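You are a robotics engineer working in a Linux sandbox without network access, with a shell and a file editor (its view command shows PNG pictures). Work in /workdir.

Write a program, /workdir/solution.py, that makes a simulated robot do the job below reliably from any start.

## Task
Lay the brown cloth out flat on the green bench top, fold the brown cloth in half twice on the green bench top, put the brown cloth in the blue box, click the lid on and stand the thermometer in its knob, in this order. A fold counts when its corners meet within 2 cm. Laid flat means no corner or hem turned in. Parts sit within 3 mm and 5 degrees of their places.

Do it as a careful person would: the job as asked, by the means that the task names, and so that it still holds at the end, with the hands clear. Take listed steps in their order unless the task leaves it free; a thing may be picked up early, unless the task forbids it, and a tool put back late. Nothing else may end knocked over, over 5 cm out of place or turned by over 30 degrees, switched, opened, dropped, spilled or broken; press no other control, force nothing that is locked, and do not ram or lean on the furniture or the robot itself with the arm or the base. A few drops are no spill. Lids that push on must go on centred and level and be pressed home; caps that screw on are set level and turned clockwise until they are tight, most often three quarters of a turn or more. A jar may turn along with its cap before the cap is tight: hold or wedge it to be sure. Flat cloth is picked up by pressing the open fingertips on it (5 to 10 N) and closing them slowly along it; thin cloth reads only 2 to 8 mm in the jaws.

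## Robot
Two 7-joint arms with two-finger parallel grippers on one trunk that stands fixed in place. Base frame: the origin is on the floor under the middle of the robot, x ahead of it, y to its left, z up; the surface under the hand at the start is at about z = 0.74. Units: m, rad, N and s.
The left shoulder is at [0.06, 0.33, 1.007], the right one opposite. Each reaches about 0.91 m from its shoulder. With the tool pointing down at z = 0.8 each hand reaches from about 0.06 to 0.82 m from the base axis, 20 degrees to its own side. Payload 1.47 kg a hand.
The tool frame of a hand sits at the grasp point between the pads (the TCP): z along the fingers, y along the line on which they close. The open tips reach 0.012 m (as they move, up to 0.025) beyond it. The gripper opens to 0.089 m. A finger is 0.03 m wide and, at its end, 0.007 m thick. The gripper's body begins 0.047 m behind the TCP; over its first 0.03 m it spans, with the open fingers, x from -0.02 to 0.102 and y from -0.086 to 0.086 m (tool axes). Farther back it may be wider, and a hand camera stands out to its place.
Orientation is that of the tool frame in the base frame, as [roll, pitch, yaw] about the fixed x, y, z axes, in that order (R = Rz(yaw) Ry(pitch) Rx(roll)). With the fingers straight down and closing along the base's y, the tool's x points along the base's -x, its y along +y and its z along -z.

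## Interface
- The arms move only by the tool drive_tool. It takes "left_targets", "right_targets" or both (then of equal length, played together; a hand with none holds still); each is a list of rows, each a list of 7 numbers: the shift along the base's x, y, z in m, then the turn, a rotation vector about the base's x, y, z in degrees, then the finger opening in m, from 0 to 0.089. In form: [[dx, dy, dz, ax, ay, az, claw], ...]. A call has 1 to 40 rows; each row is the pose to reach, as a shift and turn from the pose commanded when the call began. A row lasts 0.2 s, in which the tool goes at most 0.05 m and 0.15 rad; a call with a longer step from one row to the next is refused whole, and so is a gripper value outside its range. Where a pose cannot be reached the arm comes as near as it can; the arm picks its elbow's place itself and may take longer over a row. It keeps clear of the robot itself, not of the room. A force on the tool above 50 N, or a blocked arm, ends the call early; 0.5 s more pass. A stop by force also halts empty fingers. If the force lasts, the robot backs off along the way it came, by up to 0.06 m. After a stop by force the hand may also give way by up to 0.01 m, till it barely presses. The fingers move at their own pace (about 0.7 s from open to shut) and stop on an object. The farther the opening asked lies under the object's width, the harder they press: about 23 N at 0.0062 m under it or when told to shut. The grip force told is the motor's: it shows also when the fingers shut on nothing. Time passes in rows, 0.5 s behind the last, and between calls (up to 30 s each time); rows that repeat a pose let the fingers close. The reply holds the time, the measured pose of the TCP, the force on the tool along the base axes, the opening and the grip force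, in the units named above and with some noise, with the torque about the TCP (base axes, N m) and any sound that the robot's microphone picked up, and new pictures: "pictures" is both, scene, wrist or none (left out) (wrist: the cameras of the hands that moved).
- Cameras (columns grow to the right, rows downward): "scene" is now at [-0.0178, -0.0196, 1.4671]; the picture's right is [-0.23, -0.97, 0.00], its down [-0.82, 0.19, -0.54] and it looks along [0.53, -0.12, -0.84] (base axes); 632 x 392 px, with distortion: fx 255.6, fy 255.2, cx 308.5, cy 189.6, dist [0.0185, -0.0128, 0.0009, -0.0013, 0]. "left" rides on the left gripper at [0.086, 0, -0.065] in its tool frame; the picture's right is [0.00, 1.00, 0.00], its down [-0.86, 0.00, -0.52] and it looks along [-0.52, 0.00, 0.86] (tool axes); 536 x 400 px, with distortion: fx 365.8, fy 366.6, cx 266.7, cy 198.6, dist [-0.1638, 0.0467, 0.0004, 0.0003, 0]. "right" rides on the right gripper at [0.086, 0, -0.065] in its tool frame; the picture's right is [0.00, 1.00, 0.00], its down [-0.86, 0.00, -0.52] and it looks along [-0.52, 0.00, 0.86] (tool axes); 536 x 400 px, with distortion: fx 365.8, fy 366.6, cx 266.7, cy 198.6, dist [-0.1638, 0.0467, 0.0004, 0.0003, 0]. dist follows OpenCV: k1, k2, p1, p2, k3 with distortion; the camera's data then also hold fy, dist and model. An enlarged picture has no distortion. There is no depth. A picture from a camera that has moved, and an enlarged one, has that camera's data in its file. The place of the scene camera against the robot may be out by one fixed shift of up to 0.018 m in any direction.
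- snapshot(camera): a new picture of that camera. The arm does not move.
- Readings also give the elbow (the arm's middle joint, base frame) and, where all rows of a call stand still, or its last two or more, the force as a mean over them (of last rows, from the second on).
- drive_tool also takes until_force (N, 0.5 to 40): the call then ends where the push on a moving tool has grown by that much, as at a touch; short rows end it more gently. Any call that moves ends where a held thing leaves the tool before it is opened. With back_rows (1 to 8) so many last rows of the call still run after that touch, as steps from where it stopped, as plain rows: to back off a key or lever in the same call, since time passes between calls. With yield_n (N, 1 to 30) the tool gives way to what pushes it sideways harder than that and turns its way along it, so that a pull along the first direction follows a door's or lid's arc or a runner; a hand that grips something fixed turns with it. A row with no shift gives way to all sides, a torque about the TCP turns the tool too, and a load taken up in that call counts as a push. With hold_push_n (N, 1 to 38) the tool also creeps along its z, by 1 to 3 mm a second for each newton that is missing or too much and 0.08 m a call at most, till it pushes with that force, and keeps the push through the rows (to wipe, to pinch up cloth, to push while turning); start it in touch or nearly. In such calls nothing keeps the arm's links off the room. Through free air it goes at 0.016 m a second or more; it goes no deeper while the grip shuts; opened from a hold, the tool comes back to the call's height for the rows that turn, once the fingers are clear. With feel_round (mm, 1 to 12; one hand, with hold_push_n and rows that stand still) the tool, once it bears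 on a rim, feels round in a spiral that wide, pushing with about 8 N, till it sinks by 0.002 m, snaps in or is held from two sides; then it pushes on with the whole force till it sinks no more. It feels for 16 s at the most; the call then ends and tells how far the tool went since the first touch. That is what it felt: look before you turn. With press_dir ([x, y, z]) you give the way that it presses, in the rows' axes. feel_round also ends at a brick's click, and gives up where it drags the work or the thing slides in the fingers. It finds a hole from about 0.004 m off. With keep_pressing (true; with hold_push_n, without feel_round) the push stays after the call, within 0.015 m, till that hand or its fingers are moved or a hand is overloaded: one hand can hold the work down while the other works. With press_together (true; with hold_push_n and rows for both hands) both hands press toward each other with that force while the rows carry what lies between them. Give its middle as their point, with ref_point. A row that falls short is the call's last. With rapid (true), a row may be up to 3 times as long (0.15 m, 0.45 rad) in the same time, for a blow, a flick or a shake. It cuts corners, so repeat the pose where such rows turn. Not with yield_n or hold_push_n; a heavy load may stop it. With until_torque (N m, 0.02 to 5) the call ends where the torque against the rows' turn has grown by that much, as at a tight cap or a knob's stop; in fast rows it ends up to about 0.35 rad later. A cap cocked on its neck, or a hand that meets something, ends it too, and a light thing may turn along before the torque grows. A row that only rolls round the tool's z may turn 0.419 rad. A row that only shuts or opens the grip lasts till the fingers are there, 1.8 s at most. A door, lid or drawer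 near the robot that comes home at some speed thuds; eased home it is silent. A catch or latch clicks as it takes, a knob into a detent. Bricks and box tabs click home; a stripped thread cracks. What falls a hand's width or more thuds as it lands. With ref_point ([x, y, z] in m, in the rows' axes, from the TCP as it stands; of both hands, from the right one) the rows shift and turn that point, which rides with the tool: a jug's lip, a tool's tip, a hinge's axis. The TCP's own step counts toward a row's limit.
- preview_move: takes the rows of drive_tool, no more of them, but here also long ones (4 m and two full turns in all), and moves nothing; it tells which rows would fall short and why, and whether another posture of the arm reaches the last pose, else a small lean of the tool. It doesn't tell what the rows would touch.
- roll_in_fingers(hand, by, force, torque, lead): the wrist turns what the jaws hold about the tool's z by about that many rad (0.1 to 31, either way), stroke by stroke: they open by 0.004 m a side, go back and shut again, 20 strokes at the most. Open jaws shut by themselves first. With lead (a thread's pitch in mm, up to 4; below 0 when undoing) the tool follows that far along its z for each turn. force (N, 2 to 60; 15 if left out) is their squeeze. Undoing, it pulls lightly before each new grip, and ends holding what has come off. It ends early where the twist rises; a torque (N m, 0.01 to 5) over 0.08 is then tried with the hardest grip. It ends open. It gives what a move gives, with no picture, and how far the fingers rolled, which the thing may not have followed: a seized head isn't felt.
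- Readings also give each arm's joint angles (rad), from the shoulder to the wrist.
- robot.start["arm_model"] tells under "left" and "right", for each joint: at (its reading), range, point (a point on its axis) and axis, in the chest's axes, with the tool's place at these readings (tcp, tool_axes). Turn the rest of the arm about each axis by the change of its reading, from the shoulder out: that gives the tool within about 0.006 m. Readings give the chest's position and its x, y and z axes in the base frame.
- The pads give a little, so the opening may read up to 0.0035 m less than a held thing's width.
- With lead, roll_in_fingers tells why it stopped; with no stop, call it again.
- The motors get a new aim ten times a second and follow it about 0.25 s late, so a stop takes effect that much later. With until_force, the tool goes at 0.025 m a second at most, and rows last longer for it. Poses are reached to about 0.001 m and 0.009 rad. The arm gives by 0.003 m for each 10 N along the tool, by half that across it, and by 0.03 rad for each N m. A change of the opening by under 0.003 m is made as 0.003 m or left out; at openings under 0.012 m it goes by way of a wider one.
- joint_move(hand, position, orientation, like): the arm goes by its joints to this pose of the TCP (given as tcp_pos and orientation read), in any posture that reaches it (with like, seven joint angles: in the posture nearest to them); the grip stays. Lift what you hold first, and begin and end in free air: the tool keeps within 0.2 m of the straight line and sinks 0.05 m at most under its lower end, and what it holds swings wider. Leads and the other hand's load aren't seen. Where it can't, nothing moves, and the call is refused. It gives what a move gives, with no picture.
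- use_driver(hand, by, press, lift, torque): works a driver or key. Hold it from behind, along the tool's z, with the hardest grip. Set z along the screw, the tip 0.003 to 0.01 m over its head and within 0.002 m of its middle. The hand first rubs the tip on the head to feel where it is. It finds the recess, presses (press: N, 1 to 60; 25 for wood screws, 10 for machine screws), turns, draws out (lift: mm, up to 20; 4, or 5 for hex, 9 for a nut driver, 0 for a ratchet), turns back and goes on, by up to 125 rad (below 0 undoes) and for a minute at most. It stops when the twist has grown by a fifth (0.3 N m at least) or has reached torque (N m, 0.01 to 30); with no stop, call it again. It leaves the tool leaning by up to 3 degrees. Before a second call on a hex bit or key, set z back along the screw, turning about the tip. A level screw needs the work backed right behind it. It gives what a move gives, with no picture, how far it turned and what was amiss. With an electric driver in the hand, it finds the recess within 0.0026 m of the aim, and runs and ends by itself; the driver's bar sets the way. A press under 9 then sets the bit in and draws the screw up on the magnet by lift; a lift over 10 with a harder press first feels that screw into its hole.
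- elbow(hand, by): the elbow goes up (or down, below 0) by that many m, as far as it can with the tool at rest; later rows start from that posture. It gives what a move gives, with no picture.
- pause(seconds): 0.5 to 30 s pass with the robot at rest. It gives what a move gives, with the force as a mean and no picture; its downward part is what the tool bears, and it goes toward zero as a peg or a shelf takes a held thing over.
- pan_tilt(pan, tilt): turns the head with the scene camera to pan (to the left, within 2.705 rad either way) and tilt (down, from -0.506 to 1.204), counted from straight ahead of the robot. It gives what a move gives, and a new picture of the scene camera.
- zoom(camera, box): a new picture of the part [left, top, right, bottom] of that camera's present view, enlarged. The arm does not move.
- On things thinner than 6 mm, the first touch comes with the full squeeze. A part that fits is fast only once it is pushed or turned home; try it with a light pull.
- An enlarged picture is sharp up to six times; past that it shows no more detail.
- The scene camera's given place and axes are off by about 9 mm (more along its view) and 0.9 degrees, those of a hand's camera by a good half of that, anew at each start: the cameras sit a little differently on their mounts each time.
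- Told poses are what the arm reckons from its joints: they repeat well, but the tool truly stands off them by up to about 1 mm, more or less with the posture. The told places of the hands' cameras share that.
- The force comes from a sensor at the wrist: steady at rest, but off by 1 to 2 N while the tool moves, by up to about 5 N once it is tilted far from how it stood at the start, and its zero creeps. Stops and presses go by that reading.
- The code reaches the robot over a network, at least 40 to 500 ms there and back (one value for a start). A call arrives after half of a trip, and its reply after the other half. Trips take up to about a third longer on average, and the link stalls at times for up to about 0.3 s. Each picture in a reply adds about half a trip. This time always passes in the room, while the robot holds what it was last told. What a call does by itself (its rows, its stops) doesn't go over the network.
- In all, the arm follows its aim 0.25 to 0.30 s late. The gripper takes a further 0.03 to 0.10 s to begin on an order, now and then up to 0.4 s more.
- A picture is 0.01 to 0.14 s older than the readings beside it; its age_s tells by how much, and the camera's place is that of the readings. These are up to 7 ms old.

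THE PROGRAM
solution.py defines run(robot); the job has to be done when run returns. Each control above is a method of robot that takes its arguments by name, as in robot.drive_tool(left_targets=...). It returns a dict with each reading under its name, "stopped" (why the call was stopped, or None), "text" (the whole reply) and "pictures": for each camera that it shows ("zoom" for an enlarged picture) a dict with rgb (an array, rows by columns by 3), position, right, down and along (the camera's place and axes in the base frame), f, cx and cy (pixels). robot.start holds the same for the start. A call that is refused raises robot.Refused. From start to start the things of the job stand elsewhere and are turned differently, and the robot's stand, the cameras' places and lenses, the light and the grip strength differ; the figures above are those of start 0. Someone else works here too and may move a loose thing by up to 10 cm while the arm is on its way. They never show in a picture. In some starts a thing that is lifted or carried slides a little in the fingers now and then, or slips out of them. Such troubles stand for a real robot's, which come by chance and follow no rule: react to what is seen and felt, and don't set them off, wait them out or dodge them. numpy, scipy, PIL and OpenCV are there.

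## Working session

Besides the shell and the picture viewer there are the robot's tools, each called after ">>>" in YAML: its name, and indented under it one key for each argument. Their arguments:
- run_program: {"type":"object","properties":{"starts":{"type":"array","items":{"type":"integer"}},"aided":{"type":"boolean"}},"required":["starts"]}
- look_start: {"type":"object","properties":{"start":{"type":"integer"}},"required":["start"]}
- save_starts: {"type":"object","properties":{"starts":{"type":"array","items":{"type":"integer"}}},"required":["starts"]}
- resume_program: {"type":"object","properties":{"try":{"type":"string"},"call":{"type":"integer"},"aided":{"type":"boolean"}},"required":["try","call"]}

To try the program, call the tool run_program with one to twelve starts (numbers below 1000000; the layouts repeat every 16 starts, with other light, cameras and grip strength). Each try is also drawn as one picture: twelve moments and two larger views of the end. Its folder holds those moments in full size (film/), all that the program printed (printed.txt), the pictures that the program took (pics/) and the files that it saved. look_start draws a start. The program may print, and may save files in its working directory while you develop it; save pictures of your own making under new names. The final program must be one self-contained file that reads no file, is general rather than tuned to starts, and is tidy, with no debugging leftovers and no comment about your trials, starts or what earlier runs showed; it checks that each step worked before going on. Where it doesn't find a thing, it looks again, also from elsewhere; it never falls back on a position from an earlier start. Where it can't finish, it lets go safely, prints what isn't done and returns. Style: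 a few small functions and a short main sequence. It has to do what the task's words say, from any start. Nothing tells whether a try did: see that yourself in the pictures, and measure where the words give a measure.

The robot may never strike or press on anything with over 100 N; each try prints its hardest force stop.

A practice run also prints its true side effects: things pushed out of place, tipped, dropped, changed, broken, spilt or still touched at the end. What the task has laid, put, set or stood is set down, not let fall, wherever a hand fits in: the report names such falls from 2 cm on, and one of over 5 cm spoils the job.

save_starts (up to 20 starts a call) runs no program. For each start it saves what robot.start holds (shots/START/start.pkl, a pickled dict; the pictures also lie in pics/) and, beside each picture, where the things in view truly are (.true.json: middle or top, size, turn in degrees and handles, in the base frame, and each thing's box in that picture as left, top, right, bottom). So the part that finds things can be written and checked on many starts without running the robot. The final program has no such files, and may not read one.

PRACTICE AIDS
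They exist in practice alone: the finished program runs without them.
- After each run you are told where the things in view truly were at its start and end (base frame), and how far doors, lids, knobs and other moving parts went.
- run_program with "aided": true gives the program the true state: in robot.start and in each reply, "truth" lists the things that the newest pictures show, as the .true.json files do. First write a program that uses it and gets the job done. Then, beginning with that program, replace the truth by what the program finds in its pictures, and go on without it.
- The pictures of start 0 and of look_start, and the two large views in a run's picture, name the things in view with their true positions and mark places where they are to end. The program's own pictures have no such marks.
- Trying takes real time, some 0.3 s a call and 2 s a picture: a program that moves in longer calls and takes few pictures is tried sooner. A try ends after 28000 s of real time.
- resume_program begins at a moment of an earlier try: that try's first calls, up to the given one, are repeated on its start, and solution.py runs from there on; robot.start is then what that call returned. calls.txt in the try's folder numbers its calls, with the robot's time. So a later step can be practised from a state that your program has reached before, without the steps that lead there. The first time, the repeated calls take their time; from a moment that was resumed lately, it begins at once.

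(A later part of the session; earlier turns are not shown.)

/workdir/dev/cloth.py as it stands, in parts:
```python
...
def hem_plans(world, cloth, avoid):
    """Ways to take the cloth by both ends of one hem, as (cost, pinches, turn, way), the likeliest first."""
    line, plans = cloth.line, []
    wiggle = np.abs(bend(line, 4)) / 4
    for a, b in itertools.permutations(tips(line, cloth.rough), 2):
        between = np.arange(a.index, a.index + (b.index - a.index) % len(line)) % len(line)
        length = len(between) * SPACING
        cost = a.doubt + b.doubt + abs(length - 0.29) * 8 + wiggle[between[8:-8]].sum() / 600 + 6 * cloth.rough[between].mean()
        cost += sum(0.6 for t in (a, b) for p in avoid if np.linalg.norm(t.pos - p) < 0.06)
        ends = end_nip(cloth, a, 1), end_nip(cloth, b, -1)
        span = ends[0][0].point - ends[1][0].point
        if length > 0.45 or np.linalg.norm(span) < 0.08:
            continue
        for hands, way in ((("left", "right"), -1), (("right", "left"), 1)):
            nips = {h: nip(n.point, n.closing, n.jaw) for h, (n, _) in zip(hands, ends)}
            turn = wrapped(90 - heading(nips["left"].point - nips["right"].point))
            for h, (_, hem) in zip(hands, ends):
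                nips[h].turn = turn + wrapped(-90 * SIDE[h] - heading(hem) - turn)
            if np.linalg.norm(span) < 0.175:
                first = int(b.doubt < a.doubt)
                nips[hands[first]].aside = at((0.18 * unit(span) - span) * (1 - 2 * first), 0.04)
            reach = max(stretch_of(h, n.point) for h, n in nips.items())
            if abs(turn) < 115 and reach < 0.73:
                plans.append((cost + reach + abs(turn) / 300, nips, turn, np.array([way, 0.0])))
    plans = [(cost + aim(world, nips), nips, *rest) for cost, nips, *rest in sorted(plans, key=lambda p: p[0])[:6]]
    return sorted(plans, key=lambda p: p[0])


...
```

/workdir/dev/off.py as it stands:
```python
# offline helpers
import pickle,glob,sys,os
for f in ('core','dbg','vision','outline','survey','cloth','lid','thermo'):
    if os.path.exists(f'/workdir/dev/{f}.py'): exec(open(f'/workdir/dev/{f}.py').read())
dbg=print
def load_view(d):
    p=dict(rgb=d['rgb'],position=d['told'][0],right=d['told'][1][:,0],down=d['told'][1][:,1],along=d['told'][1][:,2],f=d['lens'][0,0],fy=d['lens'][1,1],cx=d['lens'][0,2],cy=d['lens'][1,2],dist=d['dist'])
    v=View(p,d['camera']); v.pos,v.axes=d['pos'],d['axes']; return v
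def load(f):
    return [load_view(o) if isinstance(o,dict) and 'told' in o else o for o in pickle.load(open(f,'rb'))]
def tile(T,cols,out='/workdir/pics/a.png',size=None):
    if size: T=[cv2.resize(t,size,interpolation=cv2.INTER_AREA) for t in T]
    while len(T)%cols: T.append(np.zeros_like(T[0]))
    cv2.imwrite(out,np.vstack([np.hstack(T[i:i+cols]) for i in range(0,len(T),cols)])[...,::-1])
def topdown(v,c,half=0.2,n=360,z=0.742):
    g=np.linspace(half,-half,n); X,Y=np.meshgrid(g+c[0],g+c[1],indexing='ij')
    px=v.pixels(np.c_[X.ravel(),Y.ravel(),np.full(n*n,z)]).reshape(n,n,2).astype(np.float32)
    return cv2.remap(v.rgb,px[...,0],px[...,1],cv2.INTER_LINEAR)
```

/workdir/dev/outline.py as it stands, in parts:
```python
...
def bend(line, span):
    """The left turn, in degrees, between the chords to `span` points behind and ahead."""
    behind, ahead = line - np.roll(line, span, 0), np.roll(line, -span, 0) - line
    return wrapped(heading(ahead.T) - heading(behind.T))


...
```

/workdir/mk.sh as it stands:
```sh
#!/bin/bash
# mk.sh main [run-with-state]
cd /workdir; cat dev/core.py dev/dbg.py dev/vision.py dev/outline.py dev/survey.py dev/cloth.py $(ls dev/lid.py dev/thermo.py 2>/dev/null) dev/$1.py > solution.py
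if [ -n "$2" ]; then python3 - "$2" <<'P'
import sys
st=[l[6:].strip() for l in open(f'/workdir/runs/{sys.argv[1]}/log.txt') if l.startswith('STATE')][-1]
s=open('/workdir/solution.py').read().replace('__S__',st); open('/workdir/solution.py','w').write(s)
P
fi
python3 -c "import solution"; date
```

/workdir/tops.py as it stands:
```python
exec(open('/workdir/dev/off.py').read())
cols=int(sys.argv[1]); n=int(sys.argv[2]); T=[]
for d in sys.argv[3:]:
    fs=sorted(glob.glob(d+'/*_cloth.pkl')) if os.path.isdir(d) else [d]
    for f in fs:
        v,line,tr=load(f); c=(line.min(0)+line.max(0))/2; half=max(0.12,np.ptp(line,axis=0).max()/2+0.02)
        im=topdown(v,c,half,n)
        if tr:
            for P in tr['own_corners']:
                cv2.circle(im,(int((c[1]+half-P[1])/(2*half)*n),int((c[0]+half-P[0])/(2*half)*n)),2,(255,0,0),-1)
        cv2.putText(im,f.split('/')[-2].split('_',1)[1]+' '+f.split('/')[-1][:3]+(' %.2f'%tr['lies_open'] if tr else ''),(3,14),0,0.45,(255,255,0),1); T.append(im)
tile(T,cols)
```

View /workdir/pics/a.png

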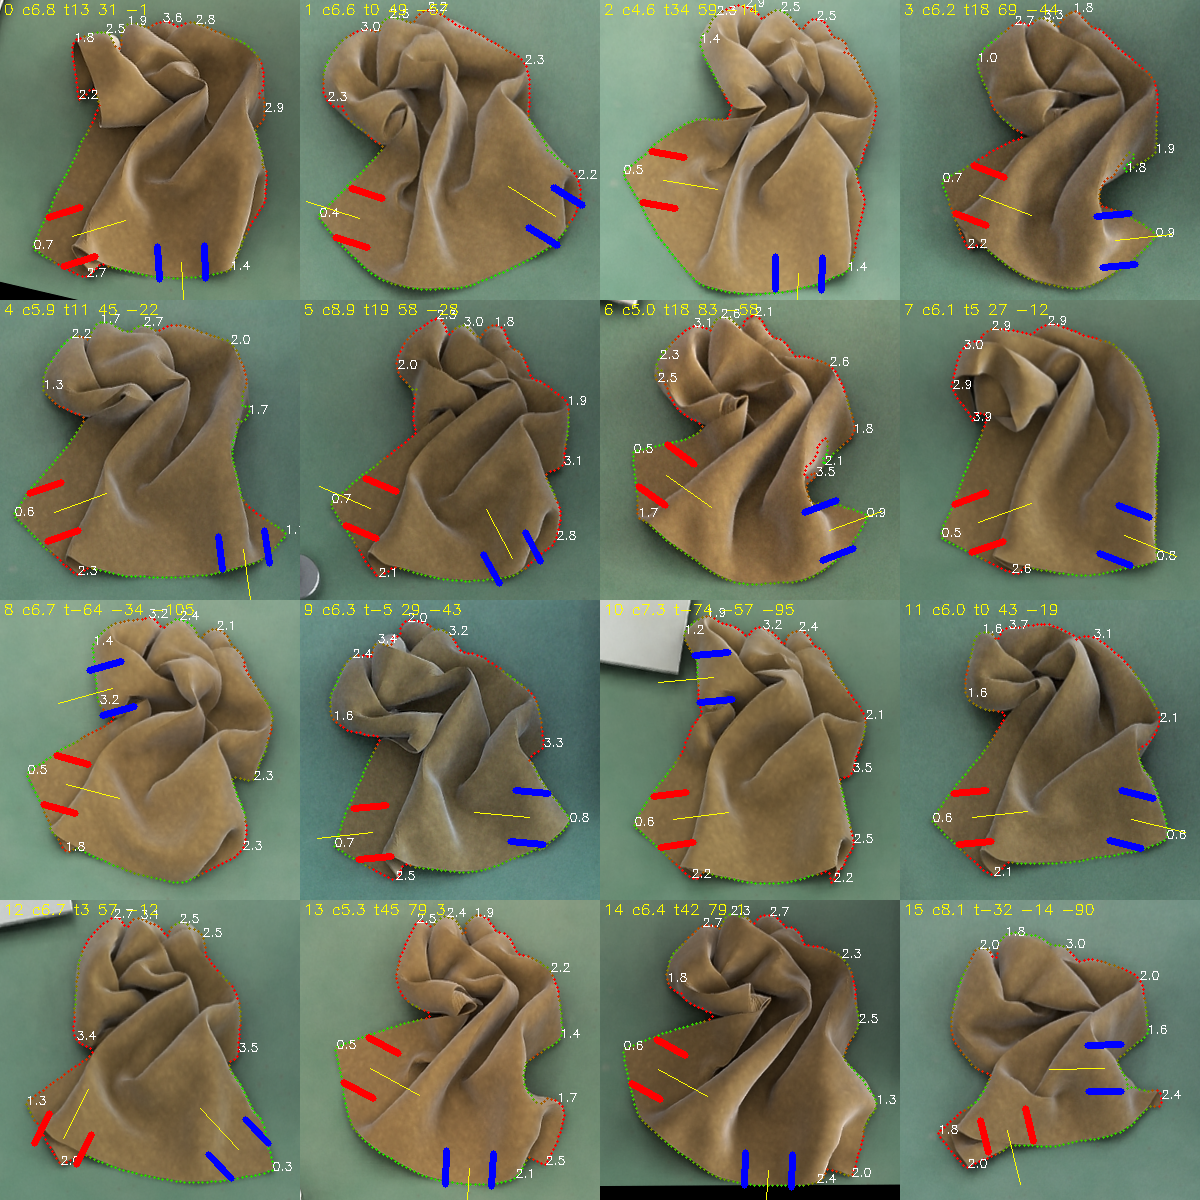

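```bash
cd /workdir && python3 - <<'E'
s=open('dev/cloth.py').read()
s=s.replace('''    wiggle = np.abs(bend(line, 4)) / 4
''','''    hull = cv2.convexHull(np.float32(line))
    notch = np.array([cv2.pointPolygonTest(hull, (float(x), float(y)), True) for x, y in line])
''')
s=s.replace('''cost = a.doubt + b.doubt + abs(length - 0.29) * 8 + wiggle[between[8:-8]].sum() / 600 + 6 * cloth.rough[between].mean()''',
'''cost = min(a.doubt, 1.8) + min(b.doubt, 1.8) + abs(length - 0.29) * 8
        cost += 60 * notch[between].max() + 6 * cloth.rough[between].mean()''')
open('dev/cloth.py','w').write(s)
E
rm pics/a.png; python3 /tmp/v.py; python3 -c "
import cv2; a=cv2.imread('pics/a.png'); cv2.imwrite('pics/a.png',cv2.resize(a,None,fx=0.7,fy=0.7,interpolation=cv2.INTER_AREA))"; ./mk.sh e8
```

```text
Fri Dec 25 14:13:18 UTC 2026
```

View /workdir/pics/a.png

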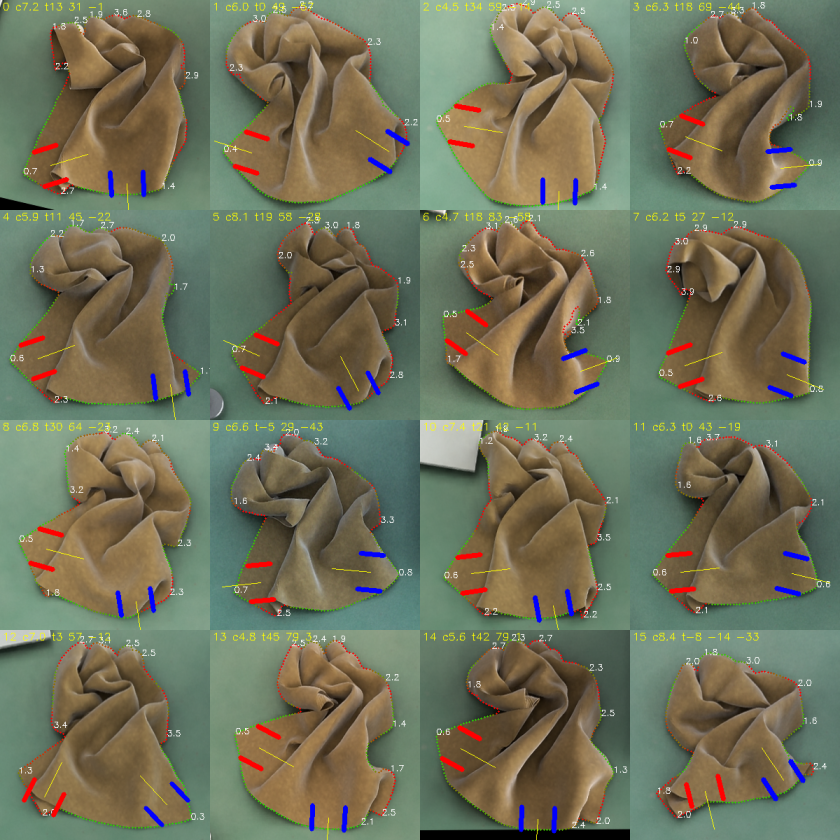

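>>> run_program:
  starts: [7,8,9,12]
  aided: true

```text
start 7: the program ran to its end; ended at 168 s after 57 calls; force stops 0; side effects: none; picture: runs/015_start7/film.png
truly, at the start (base frame, m): brown cloth middle [0.442, 0.07, 0.758], its own corners [[0.457, 0.14, 0.741], [0.532, 0.1, 0.741], [0.34, -0.013, 0.741], [0.354, 0.171, 0.742]], 31% lying open; green bench top top [0.6, 0.05, 0.74], turned -90.0 degrees; blue box top [0.47, -0.275, 0.798], turned -90.0 degrees; thermometer middle [0.291, 0.289, 0.76], turned -15.0 degrees; white lid middle [0.652, 0.374, 0.76], turned 45.0 degrees; blue box middle [0.47, -0.275, 0.791], turned -90.0 degrees; thermometer stand middle [0.341, 0.375, 0.758], turned -81.0 degrees
truly, at the end (base frame, m): brown cloth middle [0.558, 0.089, 0.743], its own corners [[0.394, 0.245, 0.759], [0.662, 0.24, 0.741], [0.72, -0.063, 0.752], [0.426, -0.065, 0.741]], 91% lying open; green bench top top [0.6, 0.05, 0.74], turned -90.0 degrees; blue box top [0.47, -0.275, 0.798], turned -90.0 degrees; thermometer middle [0.291, 0.289, 0.76], turned -15.0 degrees; white lid middle [0.653, 0.434, 0.76], turned 88.0 degrees; thermometer stand middle [0.341, 0.375, 0.758], turned -81.0 degrees; blue box middle [0.47, -0.275, 0.791], turned -90.0 degrees
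real 346.3559105396271

start 8: the program ran to its end; ended at 198 s after 70 calls; force stops 0; side effects: none; picture: runs/015_start8/film.png
truly, at the start (base frame, m): brown cloth middle [0.397, 0.034, 0.757], its own corners [[0.457, 0.062, 0.741], [0.497, -0.005, 0.743], [0.279, 0.01, 0.741], [0.369, 0.16, 0.742]], 31% lying open; green bench top top [0.55, 0.05, 0.74], turned -90.0 degrees; blue box top [0.42, -0.275, 0.798], turned -90.0 degrees; thermometer middle [0.298, 0.465, 0.76], turned 0.0 degrees; white lid middle [0.584, 0.379, 0.76], turned -17.0 degrees; blue box middle [0.42, -0.275, 0.791], turned -90.0 degrees; thermometer stand middle [0.28, 0.375, 0.758], turned -90.0 degrees
truly, at the end (base frame, m): brown cloth middle [0.54, 0.093, 0.745], its own corners [[0.64, 0.226, 0.741], [0.686, -0.043, 0.741], [0.417, -0.073, 0.741], [0.412, 0.233, 0.741]], 79% lying open; green bench top top [0.55, 0.05, 0.74], turned -90.0 degrees; blue box top [0.42, -0.275, 0.798], turned -90.0 degrees; thermometer middle [0.298, 0.465, 0.76], turned 0.0 degrees; white lid middle [0.588, 0.439, 0.76], turned -10.0 degrees; thermometer stand middle [0.28, 0.375, 0.758], turned -90.0 degrees; blue box middle [0.42, -0.275, 0.791], turned -90.0 degrees
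real 468.23775243759155

start 9: the program crashed; ended at 29 s after 14 calls; force stops 0; side effects: none; picture: runs/015_start9/film.png
truly, at the start (base frame, m): brown cloth middle [0.428, 0.004, 0.756], its own corners [[0.463, 0.061, 0.741], [0.537, 0.034, 0.744], [0.334, -0.088, 0.743], [0.336, 0.098, 0.742]], 32% lying open; green bench top top [0.6, 0.05, 0.74], turned -90.0 degrees; blue box top [0.47, -0.275, 0.798], turned -90.0 degrees; thermometer middle [0.362, 0.386, 0.768], turned -112.0 degrees; white lid middle [0.626, 0.288, 0.76], turned 164.0 degrees; blue box middle [0.47, -0.275, 0.791], turned -90.0 degrees; thermometer stand middle [0.372, 0.415, 0.758], turned -94.0 degrees
truly, at the end (base frame, m): brown cloth middle [0.428, 0.004, 0.756], its own corners [[0.463, 0.061, 0.741], [0.537, 0.034, 0.744], [0.334, -0.088, 0.743], [0.336, 0.098, 0.742]], 32% lying open; green bench top top [0.6, 0.05, 0.74], turned -90.0 degrees; blue box top [0.47, -0.275, 0.798], turned -90.0 degrees; thermometer middle [0.362, 0.386, 0.768], turned -112.0 degrees; white lid middle [0.554, 0.317, 0.76], turned 163.0 degrees; thermometer stand middle [0.372, 0.415, 0.758], turned -94.0 degrees; blue box middle [0.47, -0.275, 0.791], turned -90.0 degrees
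Traceback (most recent call last):
  File "solution.py", line 850, in run
    clear_lid(rig,world)
    ~~~~~~~~~^^^^^^^^^^^
  File "solution.py", line 838, in clear_lid
    shift_lid(rig, world, place, obstacles)
    ~~~~~~~~~^^^^^^^^^^^^^^^^^^^^^^^^^^^^^^
  File "solution.py", line 809, in shift_lid
    grip = take_lid(rig, world, "left", 150)
  File "solution.py", line 803, in take_lid
    raise Failed("the knob is not in the fingers")
<run_path>.Failed: the knob is not in the fingers

start 12: the program ran to its end; ended at 195 s after 73 calls; force stops 0; side effects: none; picture: runs/015_start12/film.png
truly, at the start (base frame, m): brown cloth middle [0.55, 0.034, 0.756], its own corners [[0.599, 0.068, 0.741], [0.645, 0.004, 0.741], [0.436, -0.078, 0.743], [0.498, 0.145, 0.742]], 32% lying open; green bench top top [0.7, 0.05, 0.74], turned -90.0 degrees; blue box top [0.57, -0.275, 0.798], turned -90.0 degrees; thermometer middle [0.478, 0.463, 0.76], turned 168.0 degrees; white lid middle [0.755, 0.235, 0.76], turned -170.0 degrees; thermometer stand middle [0.43, 0.375, 0.758], turned -90.0 degrees; blue box middle [0.57, -0.275, 0.791], turned -90.0 degrees
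truly, at the end (base frame, m): brown cloth middle [0.555, 0.092, 0.741], its own corners [[0.398, 0.253, 0.755], [0.717, 0.249, 0.741], [0.716, -0.073, 0.746], [0.39, -0.064, 0.741]], 100% lying open; green bench top top [0.7, 0.05, 0.74], turned -90.0 degrees; blue box top [0.57, -0.275, 0.798], turned -90.0 degrees; thermometer middle [0.478, 0.463, 0.76], turned 168.0 degrees; white lid middle [0.736, 0.435, 0.76], turned -180.0 degrees; thermometer stand middle [0.43, 0.375, 0.758], turned -90.0 degrees; blue box middle [0.57, -0.275, 0.791], turned -90.0 degrees
real 460.6212954521179
```

```bash
cd /workdir && python3 tops.py 4 340 runs/015_start{7,8,12}; for s in 7 8 12; do echo == $s; grep -e SEEN -e half -e LOST -e FAILED -e plans -e SHORT runs/015_start$s/log.txt | sed 's/np.float64//g; s/array//g' | cut -c1-170; done
```

```text
== 7
   SEEN sides [0.2112 0.1587 0.2122 0.1863] blunt [0.0184 0.0178 0.0146 0.0132] ragged 0.0214 area 0.347
plans [((6.58), ([0.3646, 0.1361]), ([0.3511, 0.0069]), 5, (-1.0)), ((7.72), ([0.5162, 0.0345]), ([0.3511, 0.0069]), 80, (1.0)), ((8.46), ([0.5247, 0.0785]), ([0.3511, 0.
half 0.11535803125478886
   SEEN sides [0.3091 0.2991 0.3131 0.272 ] blunt [0.0164 0.0028 0.0032 0.0006] ragged 0.0175 area 0.867
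plans [((4.97), ([0.6193, 0.2227]), ([0.3663, 0.1991]), 84, (-1.0)), ((5.49), ([0.6193, 0.2227]), ([ 0.6561, -0.0073]), -9, (1.0)), ((6.71), ([ 0.3903, -0.018 ]), ([ 0.64
half 0.13405973871796167
   SEEN sides [0.3238 0.3219 0.306  0.3135] blunt [0.0176 0.0045 0.0133 0.0048] ragged 0.0232 area 0.963
plans [((4.3), ([0.6662, 0.2254]), ([ 0.7025, -0.0404]), -7, (1.0)), ((5.89), ([ 0.503 , -0.0597]), ([ 0.7025, -0.0404]), -95, (-1.0)), ((6.68), ([ 0.4641, -0.0515]), ([ 
[54] go<pinch<spread_once  t=161.0 | l [0.665, 0.2256, 0.9313] y58 l[0, 0] F[-0.1, -0.1, 0.2] w0.04 | r [0.7, -0.0424, 0.9309] y-43 l[0, 0] F[0.0, -0.3, 0.2] w0.0397 righ
FAILED the right hand fell short of its aim
   SEEN sides [0.3243 0.3218 0.3055 0.3135] blunt [0.018  0.0042 0.0133 0.0044] ragged 0.0233 area 0.963
== 8
   SEEN sides [0.225  0.1529 0.2078 0.1864] blunt [0.0304 0.0311 0.009  0.0205] ragged 0.0364 area 0.334
plans [((7.64), ([0.3577, 0.1249]), ([0.2913, 0.0108]), 30, (-1.0)), ((9.24), ([0.3577, 0.1249]), ([ 0.336 , -0.0171]), 8, (-1.0)), ((9.34), ([0.3577, 0.1249]), ([ 0.3845
half 0.1151581623276842
   SEEN sides [0.3025 0.2643 0.3287 0.2933] blunt [0.016  0.007  0.0296 0.0126] ragged 0.0243 area 0.831
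plans [((5.14), ([0.645 , 0.1573]), ([0.6677, 0.    ]), -8, (1.0)), ((5.3), ([0.645 , 0.1573]), ([0.3818, 0.1976]), 98, (-1.0)), ((6.48), ([0.3818, 0.1976]), ([0.3836, 0.
half 0.08766399779175586
   SEEN sides [0.3175 0.248  0.3138 0.2604] blunt [0.0231 0.0031 0.016  0.0163] ragged 0.0279 area 0.779
plans [((5.64), ([0.4224, 0.2109]), ([ 0.3967, -0.0012]), 6, (-1.0)), ((6.94), ([0.6786, 0.1661]), ([0.6658, 0.0032]), 4, (1.0)), ((7.48), ([0.6786, 0.1661]), ([ 0.681 , 
half 0.10690387963704508
   SEEN sides [0.3206 0.2667 0.3183 0.2727] blunt [0.0117 0.0091 0.0125 0.0207] ragged 0.0181 area 0.839
== 12
   SEEN sides [0.2479 0.1965 0.2147 0.1995] blunt [0.017  0.0062 0.0912 0.0033] ragged 0.0633 area 0.338
plans [((8.0), ([0.465, 0.112]), ([ 0.4544, -0.046 ]), 3, (-1.0)), ((8.66), ([ 0.6248, -0.004 ]), ([ 0.4544, -0.046 ]), 76, (1.0)), ((8.75), ([ 0.4544, -0.046 ]), ([ 0.62
half 0.11431813057301084
   SEEN sides [0.3226 0.2794 0.3282 0.3127] blunt [0.0056 0.0007 0.0007 0.0077] ragged 0.0176 area 0.941
plans [((4.32), ([0.7227, 0.2042]), ([0.4489, 0.2225]), 93, (-1.0)), ((4.92), ([0.4489, 0.2225]), ([ 0.4234, -0.0382]), 5, (-1.0)), ((4.95), ([0.7227, 0.2042]), ([ 0.7053
half 0.1415585768945903
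   SEEN sides [0.3154 0.3242 0.327  0.3252] blunt [0.0047 0.0011 0.0045 0.0098] ragged 0.0072 area 1.017
plans [((3.38), ([0.6915, 0.2099]), ([ 0.6803, -0.0609]), 2, (1.0)), ((4.15), ([ 0.4111, -0.0383]), ([ 0.6803, -0.0609]), -85, (-1.0)), ((4.39), ([0.6915, 0.2099]), ([0.4
half 0.1341044176358725
   SEEN sides [0.328  0.3275 0.3276 0.3229] blunt [0.003  0.0019 0.0038 0.0094] ragged 0.0066 area 1.039
```

View /workdir/pics/a.png

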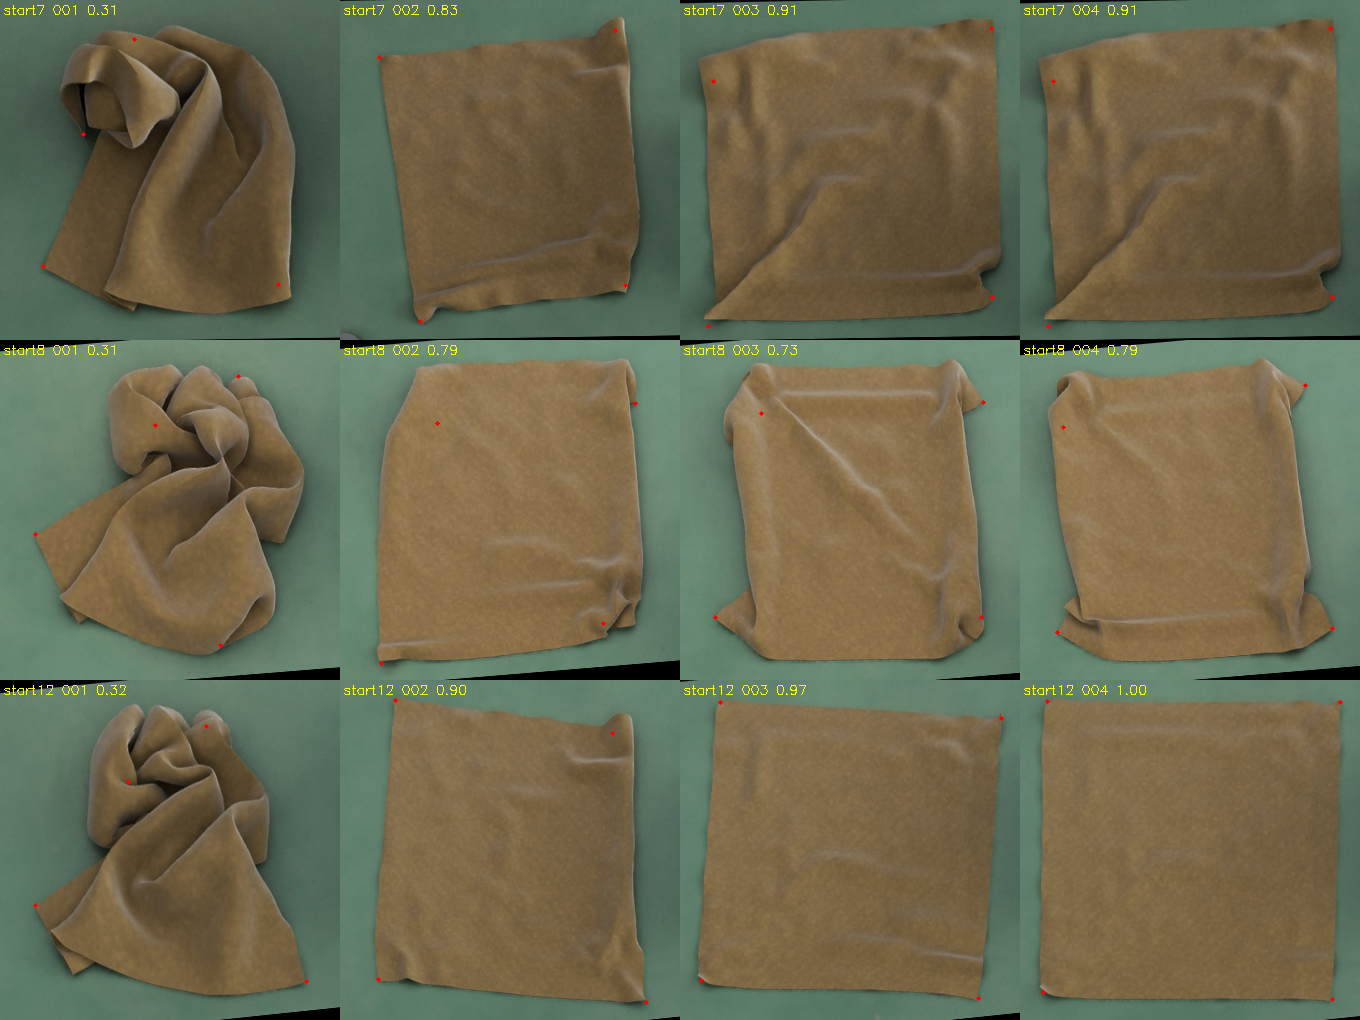

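```bash
cd /workdir && ls && wc -l dev/*.py && cat mk.sh && cat dev/core.py
```

```text
dev
lg.sh
mk.sh
mont.py
pics
runs
shots
solution.py
start0
tops.py
  259 dev/cloth.py
  139 dev/cloth_old.py
  162 dev/core.py
   39 dev/dbg.py
   25 dev/e1.py
   30 dev/e2.py
   22 dev/e3.py
   33 dev/e4.py
   23 dev/e5.py
   27 dev/e6.py
   27 dev/e7.py
   20 dev/e8.py
   33 dev/kin.py
   67 dev/lib0.py
   75 dev/lid.py
   18 dev/off.py
   79 dev/outline.py
  121 dev/survey.py
   29 dev/t_cal.py
   30 dev/t_cal2.py
   13 dev/t_tips.py
  106 dev/vision.py
 1377 total
#!/bin/bash
# mk.sh main [run-with-state]
cd /workdir; cat dev/core.py dev/dbg.py dev/vision.py dev/outline.py dev/survey.py dev/cloth.py $(ls dev/lid.py dev/thermo.py 2>/dev/null) dev/$1.py > solution.py
if [ -n "$2" ]; then python3 - "$2" <<'P'
import sys
st=[l[6:].strip() for l in open(f'/workdir/runs/{sys.argv[1]}/log.txt') if l.startswith('STATE')][-1]
s=open('/workdir/solution.py').read().replace('__S__',st); open('/workdir/solution.py','w').write(s)
P
fi
python3 -c "import solution"; date
import itertools
import cv2
import numpy as np
from types import SimpleNamespace
from scipy.ndimage import gaussian_filter1d, maximum_filter1d
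from scipy.optimize import least_squares
from scipy.spatial.transform import Rotation as Rot

BENCH = 0.74
SIDE = {"left": 1, "right": -1}          # the sign of y on each hand's own side
OPEN = 0.089
HOME_JOINTS = [0.6, -0.75, -0.6, 2.15, -0.4, 1.6, -1.5]
DOWN = Rot.from_euler("xyz", [np.pi, 0, np.pi])


class Failed(Exception):
    """A step could not be done."""


def unit(v):
    return np.asarray(v, float) / np.linalg.norm(v)


def heading(v):
    return np.degrees(np.arctan2(v[1], v[0]))


def direction(angle):
    return np.array([np.cos(np.radians(angle)), np.sin(np.radians(angle))])


def across(v):
    return np.array([-v[1], v[0]])


def wrapped(angle, period=360):
    return (angle + period / 2) % period - period / 2


def at(xy, z):
    return np.array([xy[0], xy[1], z], float)


# ------------------------------------------------------------------ motion

class Pose:
    """A hand's place, yaw (0: camera toward the robot), lean of the fingers (degrees along x, y) and opening."""

    def __init__(self, pos, yaw, lean=(0, 0), grip=OPEN):
        self.pos, self.yaw, self.lean, self.grip = np.array(pos, float), yaw, np.array(lean, float), grip

    def but(self, **changes):
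        return Pose(**{**vars(self), **changes})

    def moved(self, shift, **changes):
        return self.but(pos=self.pos + shift, **changes)

    def toward(self, other, part):
        return Pose(**{k: v + part * (vars(other)[k] - v) for k, v in vars(self).items()})

    @property
    def rot(self):
        swing = Rot.from_rotvec([self.lean[1], -self.lean[0], 0], degrees=True)
        return swing * Rot.from_euler("z", self.yaw, degrees=True) * DOWN


def wrist_yaw(hand, yaw):
    """The same yaw, within the range through which this wrist turns freely."""
    middle = 150 * SIDE[hand]
    return wrapped(yaw - middle) + middle


def pose_of(hand, pos, rot, grip=OPEN):
    z = rot.apply([0, 0, 1])
    lean = z[:2] / max(np.linalg.norm(z[:2]), 1e-9) * np.degrees(np.arctan2(np.linalg.norm(z[:2]), -z[2]))
    twist = Pose(pos, 0, lean).rot.inv() * rot
    return Pose(pos, wrist_yaw(hand, -np.degrees(twist.as_rotvec()[2])), lean, grip)


class Rig:
    """Moves the hands through absolute poses, takes pictures and keeps the newest readings."""

    def __init__(self, robot):
        self.robot, self.last = robot, robot.start
        self.grip = {hand: OPEN for hand in SIDE}
        self.mounts = {camera: np.zeros(6) for camera in ("left", "right", "scene")}

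    def call(self, name, **args):
        self.last = {**self.last, **getattr(self.robot, name)(**args)}
        dbg_call(self, name, args)  #DBG
        return self.last

    def pose(self, hand):
        rot = Rot.from_euler("xyz", self.last[hand + "_orientation"])
        return pose_of(hand, self.last[hand + "_tcp_pos"], rot, self.grip[hand])

    def force(self, hand):
        return np.array(self.last[hand + "_contact_force"], float)

    def width(self, hand):
        return self.last[hand + "_grip_width"]

    def move(self, paths, step=0.04, turn=0.14, rest=0, **options):
        """Plays equally long lists of poses, one list for each hand; returns why it stopped, if it did."""
        paths = {h: [self.pose(h)] + (p if isinstance(p, list) else [p]) for h, p in paths.items()}
        origin = {h: p[0] for h, p in paths.items()}
        rows = []
        for k in range(1, len(next(iter(paths.values())))):
            legs = {h: (p[k - 1], p[k]) for h, p in paths.items()}
            count = int(max(1 + max(np.linalg.norm(b.pos - a.pos) / step,
                                    np.radians(abs(b.yaw - a.yaw) + np.linalg.norm(b.lean - a.lean)) / turn)
                            for a, b in legs.values()))
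            rows += [{h: a.toward(b, (i + 1) / count) for h, (a, b) in legs.items()} for i in range(count)]
        rows += rows[-1:] * rest
        for first in range(0, len(rows), 40):
            part = rows[first:first + 40]
            targets = {h + "_targets": [self.row(origin[h], r[h]) for r in part] for h in paths}
            origin = part[-1]
            self.grip.update({h: p.grip for h, p in origin.items()})
            if self.call("drive_tool", **targets, **options)["stopped"]:
                break
        return self.last["stopped"]

    @staticmethod
    def row(origin, pose):
        turn = (pose.rot * origin.rot.inv()).as_rotvec(degrees=True)
        return [float(v) for v in (*(pose.pos - origin.pos), *turn, np.clip(pose.grip, 0, OPEN))]

    def home(self, hand):
        return Pose([0.35, 0.44 * SIDE[hand], 1.1], 90 * SIDE[hand])

    def reset_posture(self, hand):
        goal = self.home(hand)
        self.call("joint_move", hand=hand, position=goal.pos.tolist(),
                  orientation=goal.rot.as_euler("xyz").tolist(), like=HOME_JOINTS)

    def look(self, camera):
        return View(self.call("snapshot", camera=camera)["pictures"][camera], camera, self.mounts[camera])

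    def zoom(self, view, points):
        """An enlarged picture of the part of a present view that shows these points."""
        pixels, size = view.pixels(points), view.rgb.shape[1::-1]
        low, high = np.clip(pixels.min(0), 0, np.subtract(size, 40)), np.clip(pixels.max(0), 40, size)
        picture = self.call("zoom", camera=view.camera, box=[int(v) for v in (*low, *high)])["pictures"]["zoom"]
        return View(picture, view.camera, self.mounts[view.camera])

    def go(self, paths, **options):
        """A move that has to arrive."""
        if self.move(paths, **options):
            raise Failed("a move was cut short: " + self.last["stopped"])
        for hand, path in paths.items():
            if np.linalg.norm(self.pose(hand).pos - (path[-1] if isinstance(path, list) else path).pos) > 0.018:
                raise Failed("the %s hand fell short of its aim" % hand)

    def park(self, *hands):
        """Raises the hands and takes them out of the scene camera's view, in their home posture."""
        now = {h: self.pose(h) for h in hands or SIDE}
        self.move({h: [p.but(pos=at(p.pos, max(p.pos[2], 0.93))), self.home(h)] for h, p in now.items()}, step=0.048)
        for hand in now:
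            if np.abs(np.subtract(self.last[hand + "_joint angles"], HOME_JOINTS)).max() > 0.6:
                self.reset_posture(hand)
```

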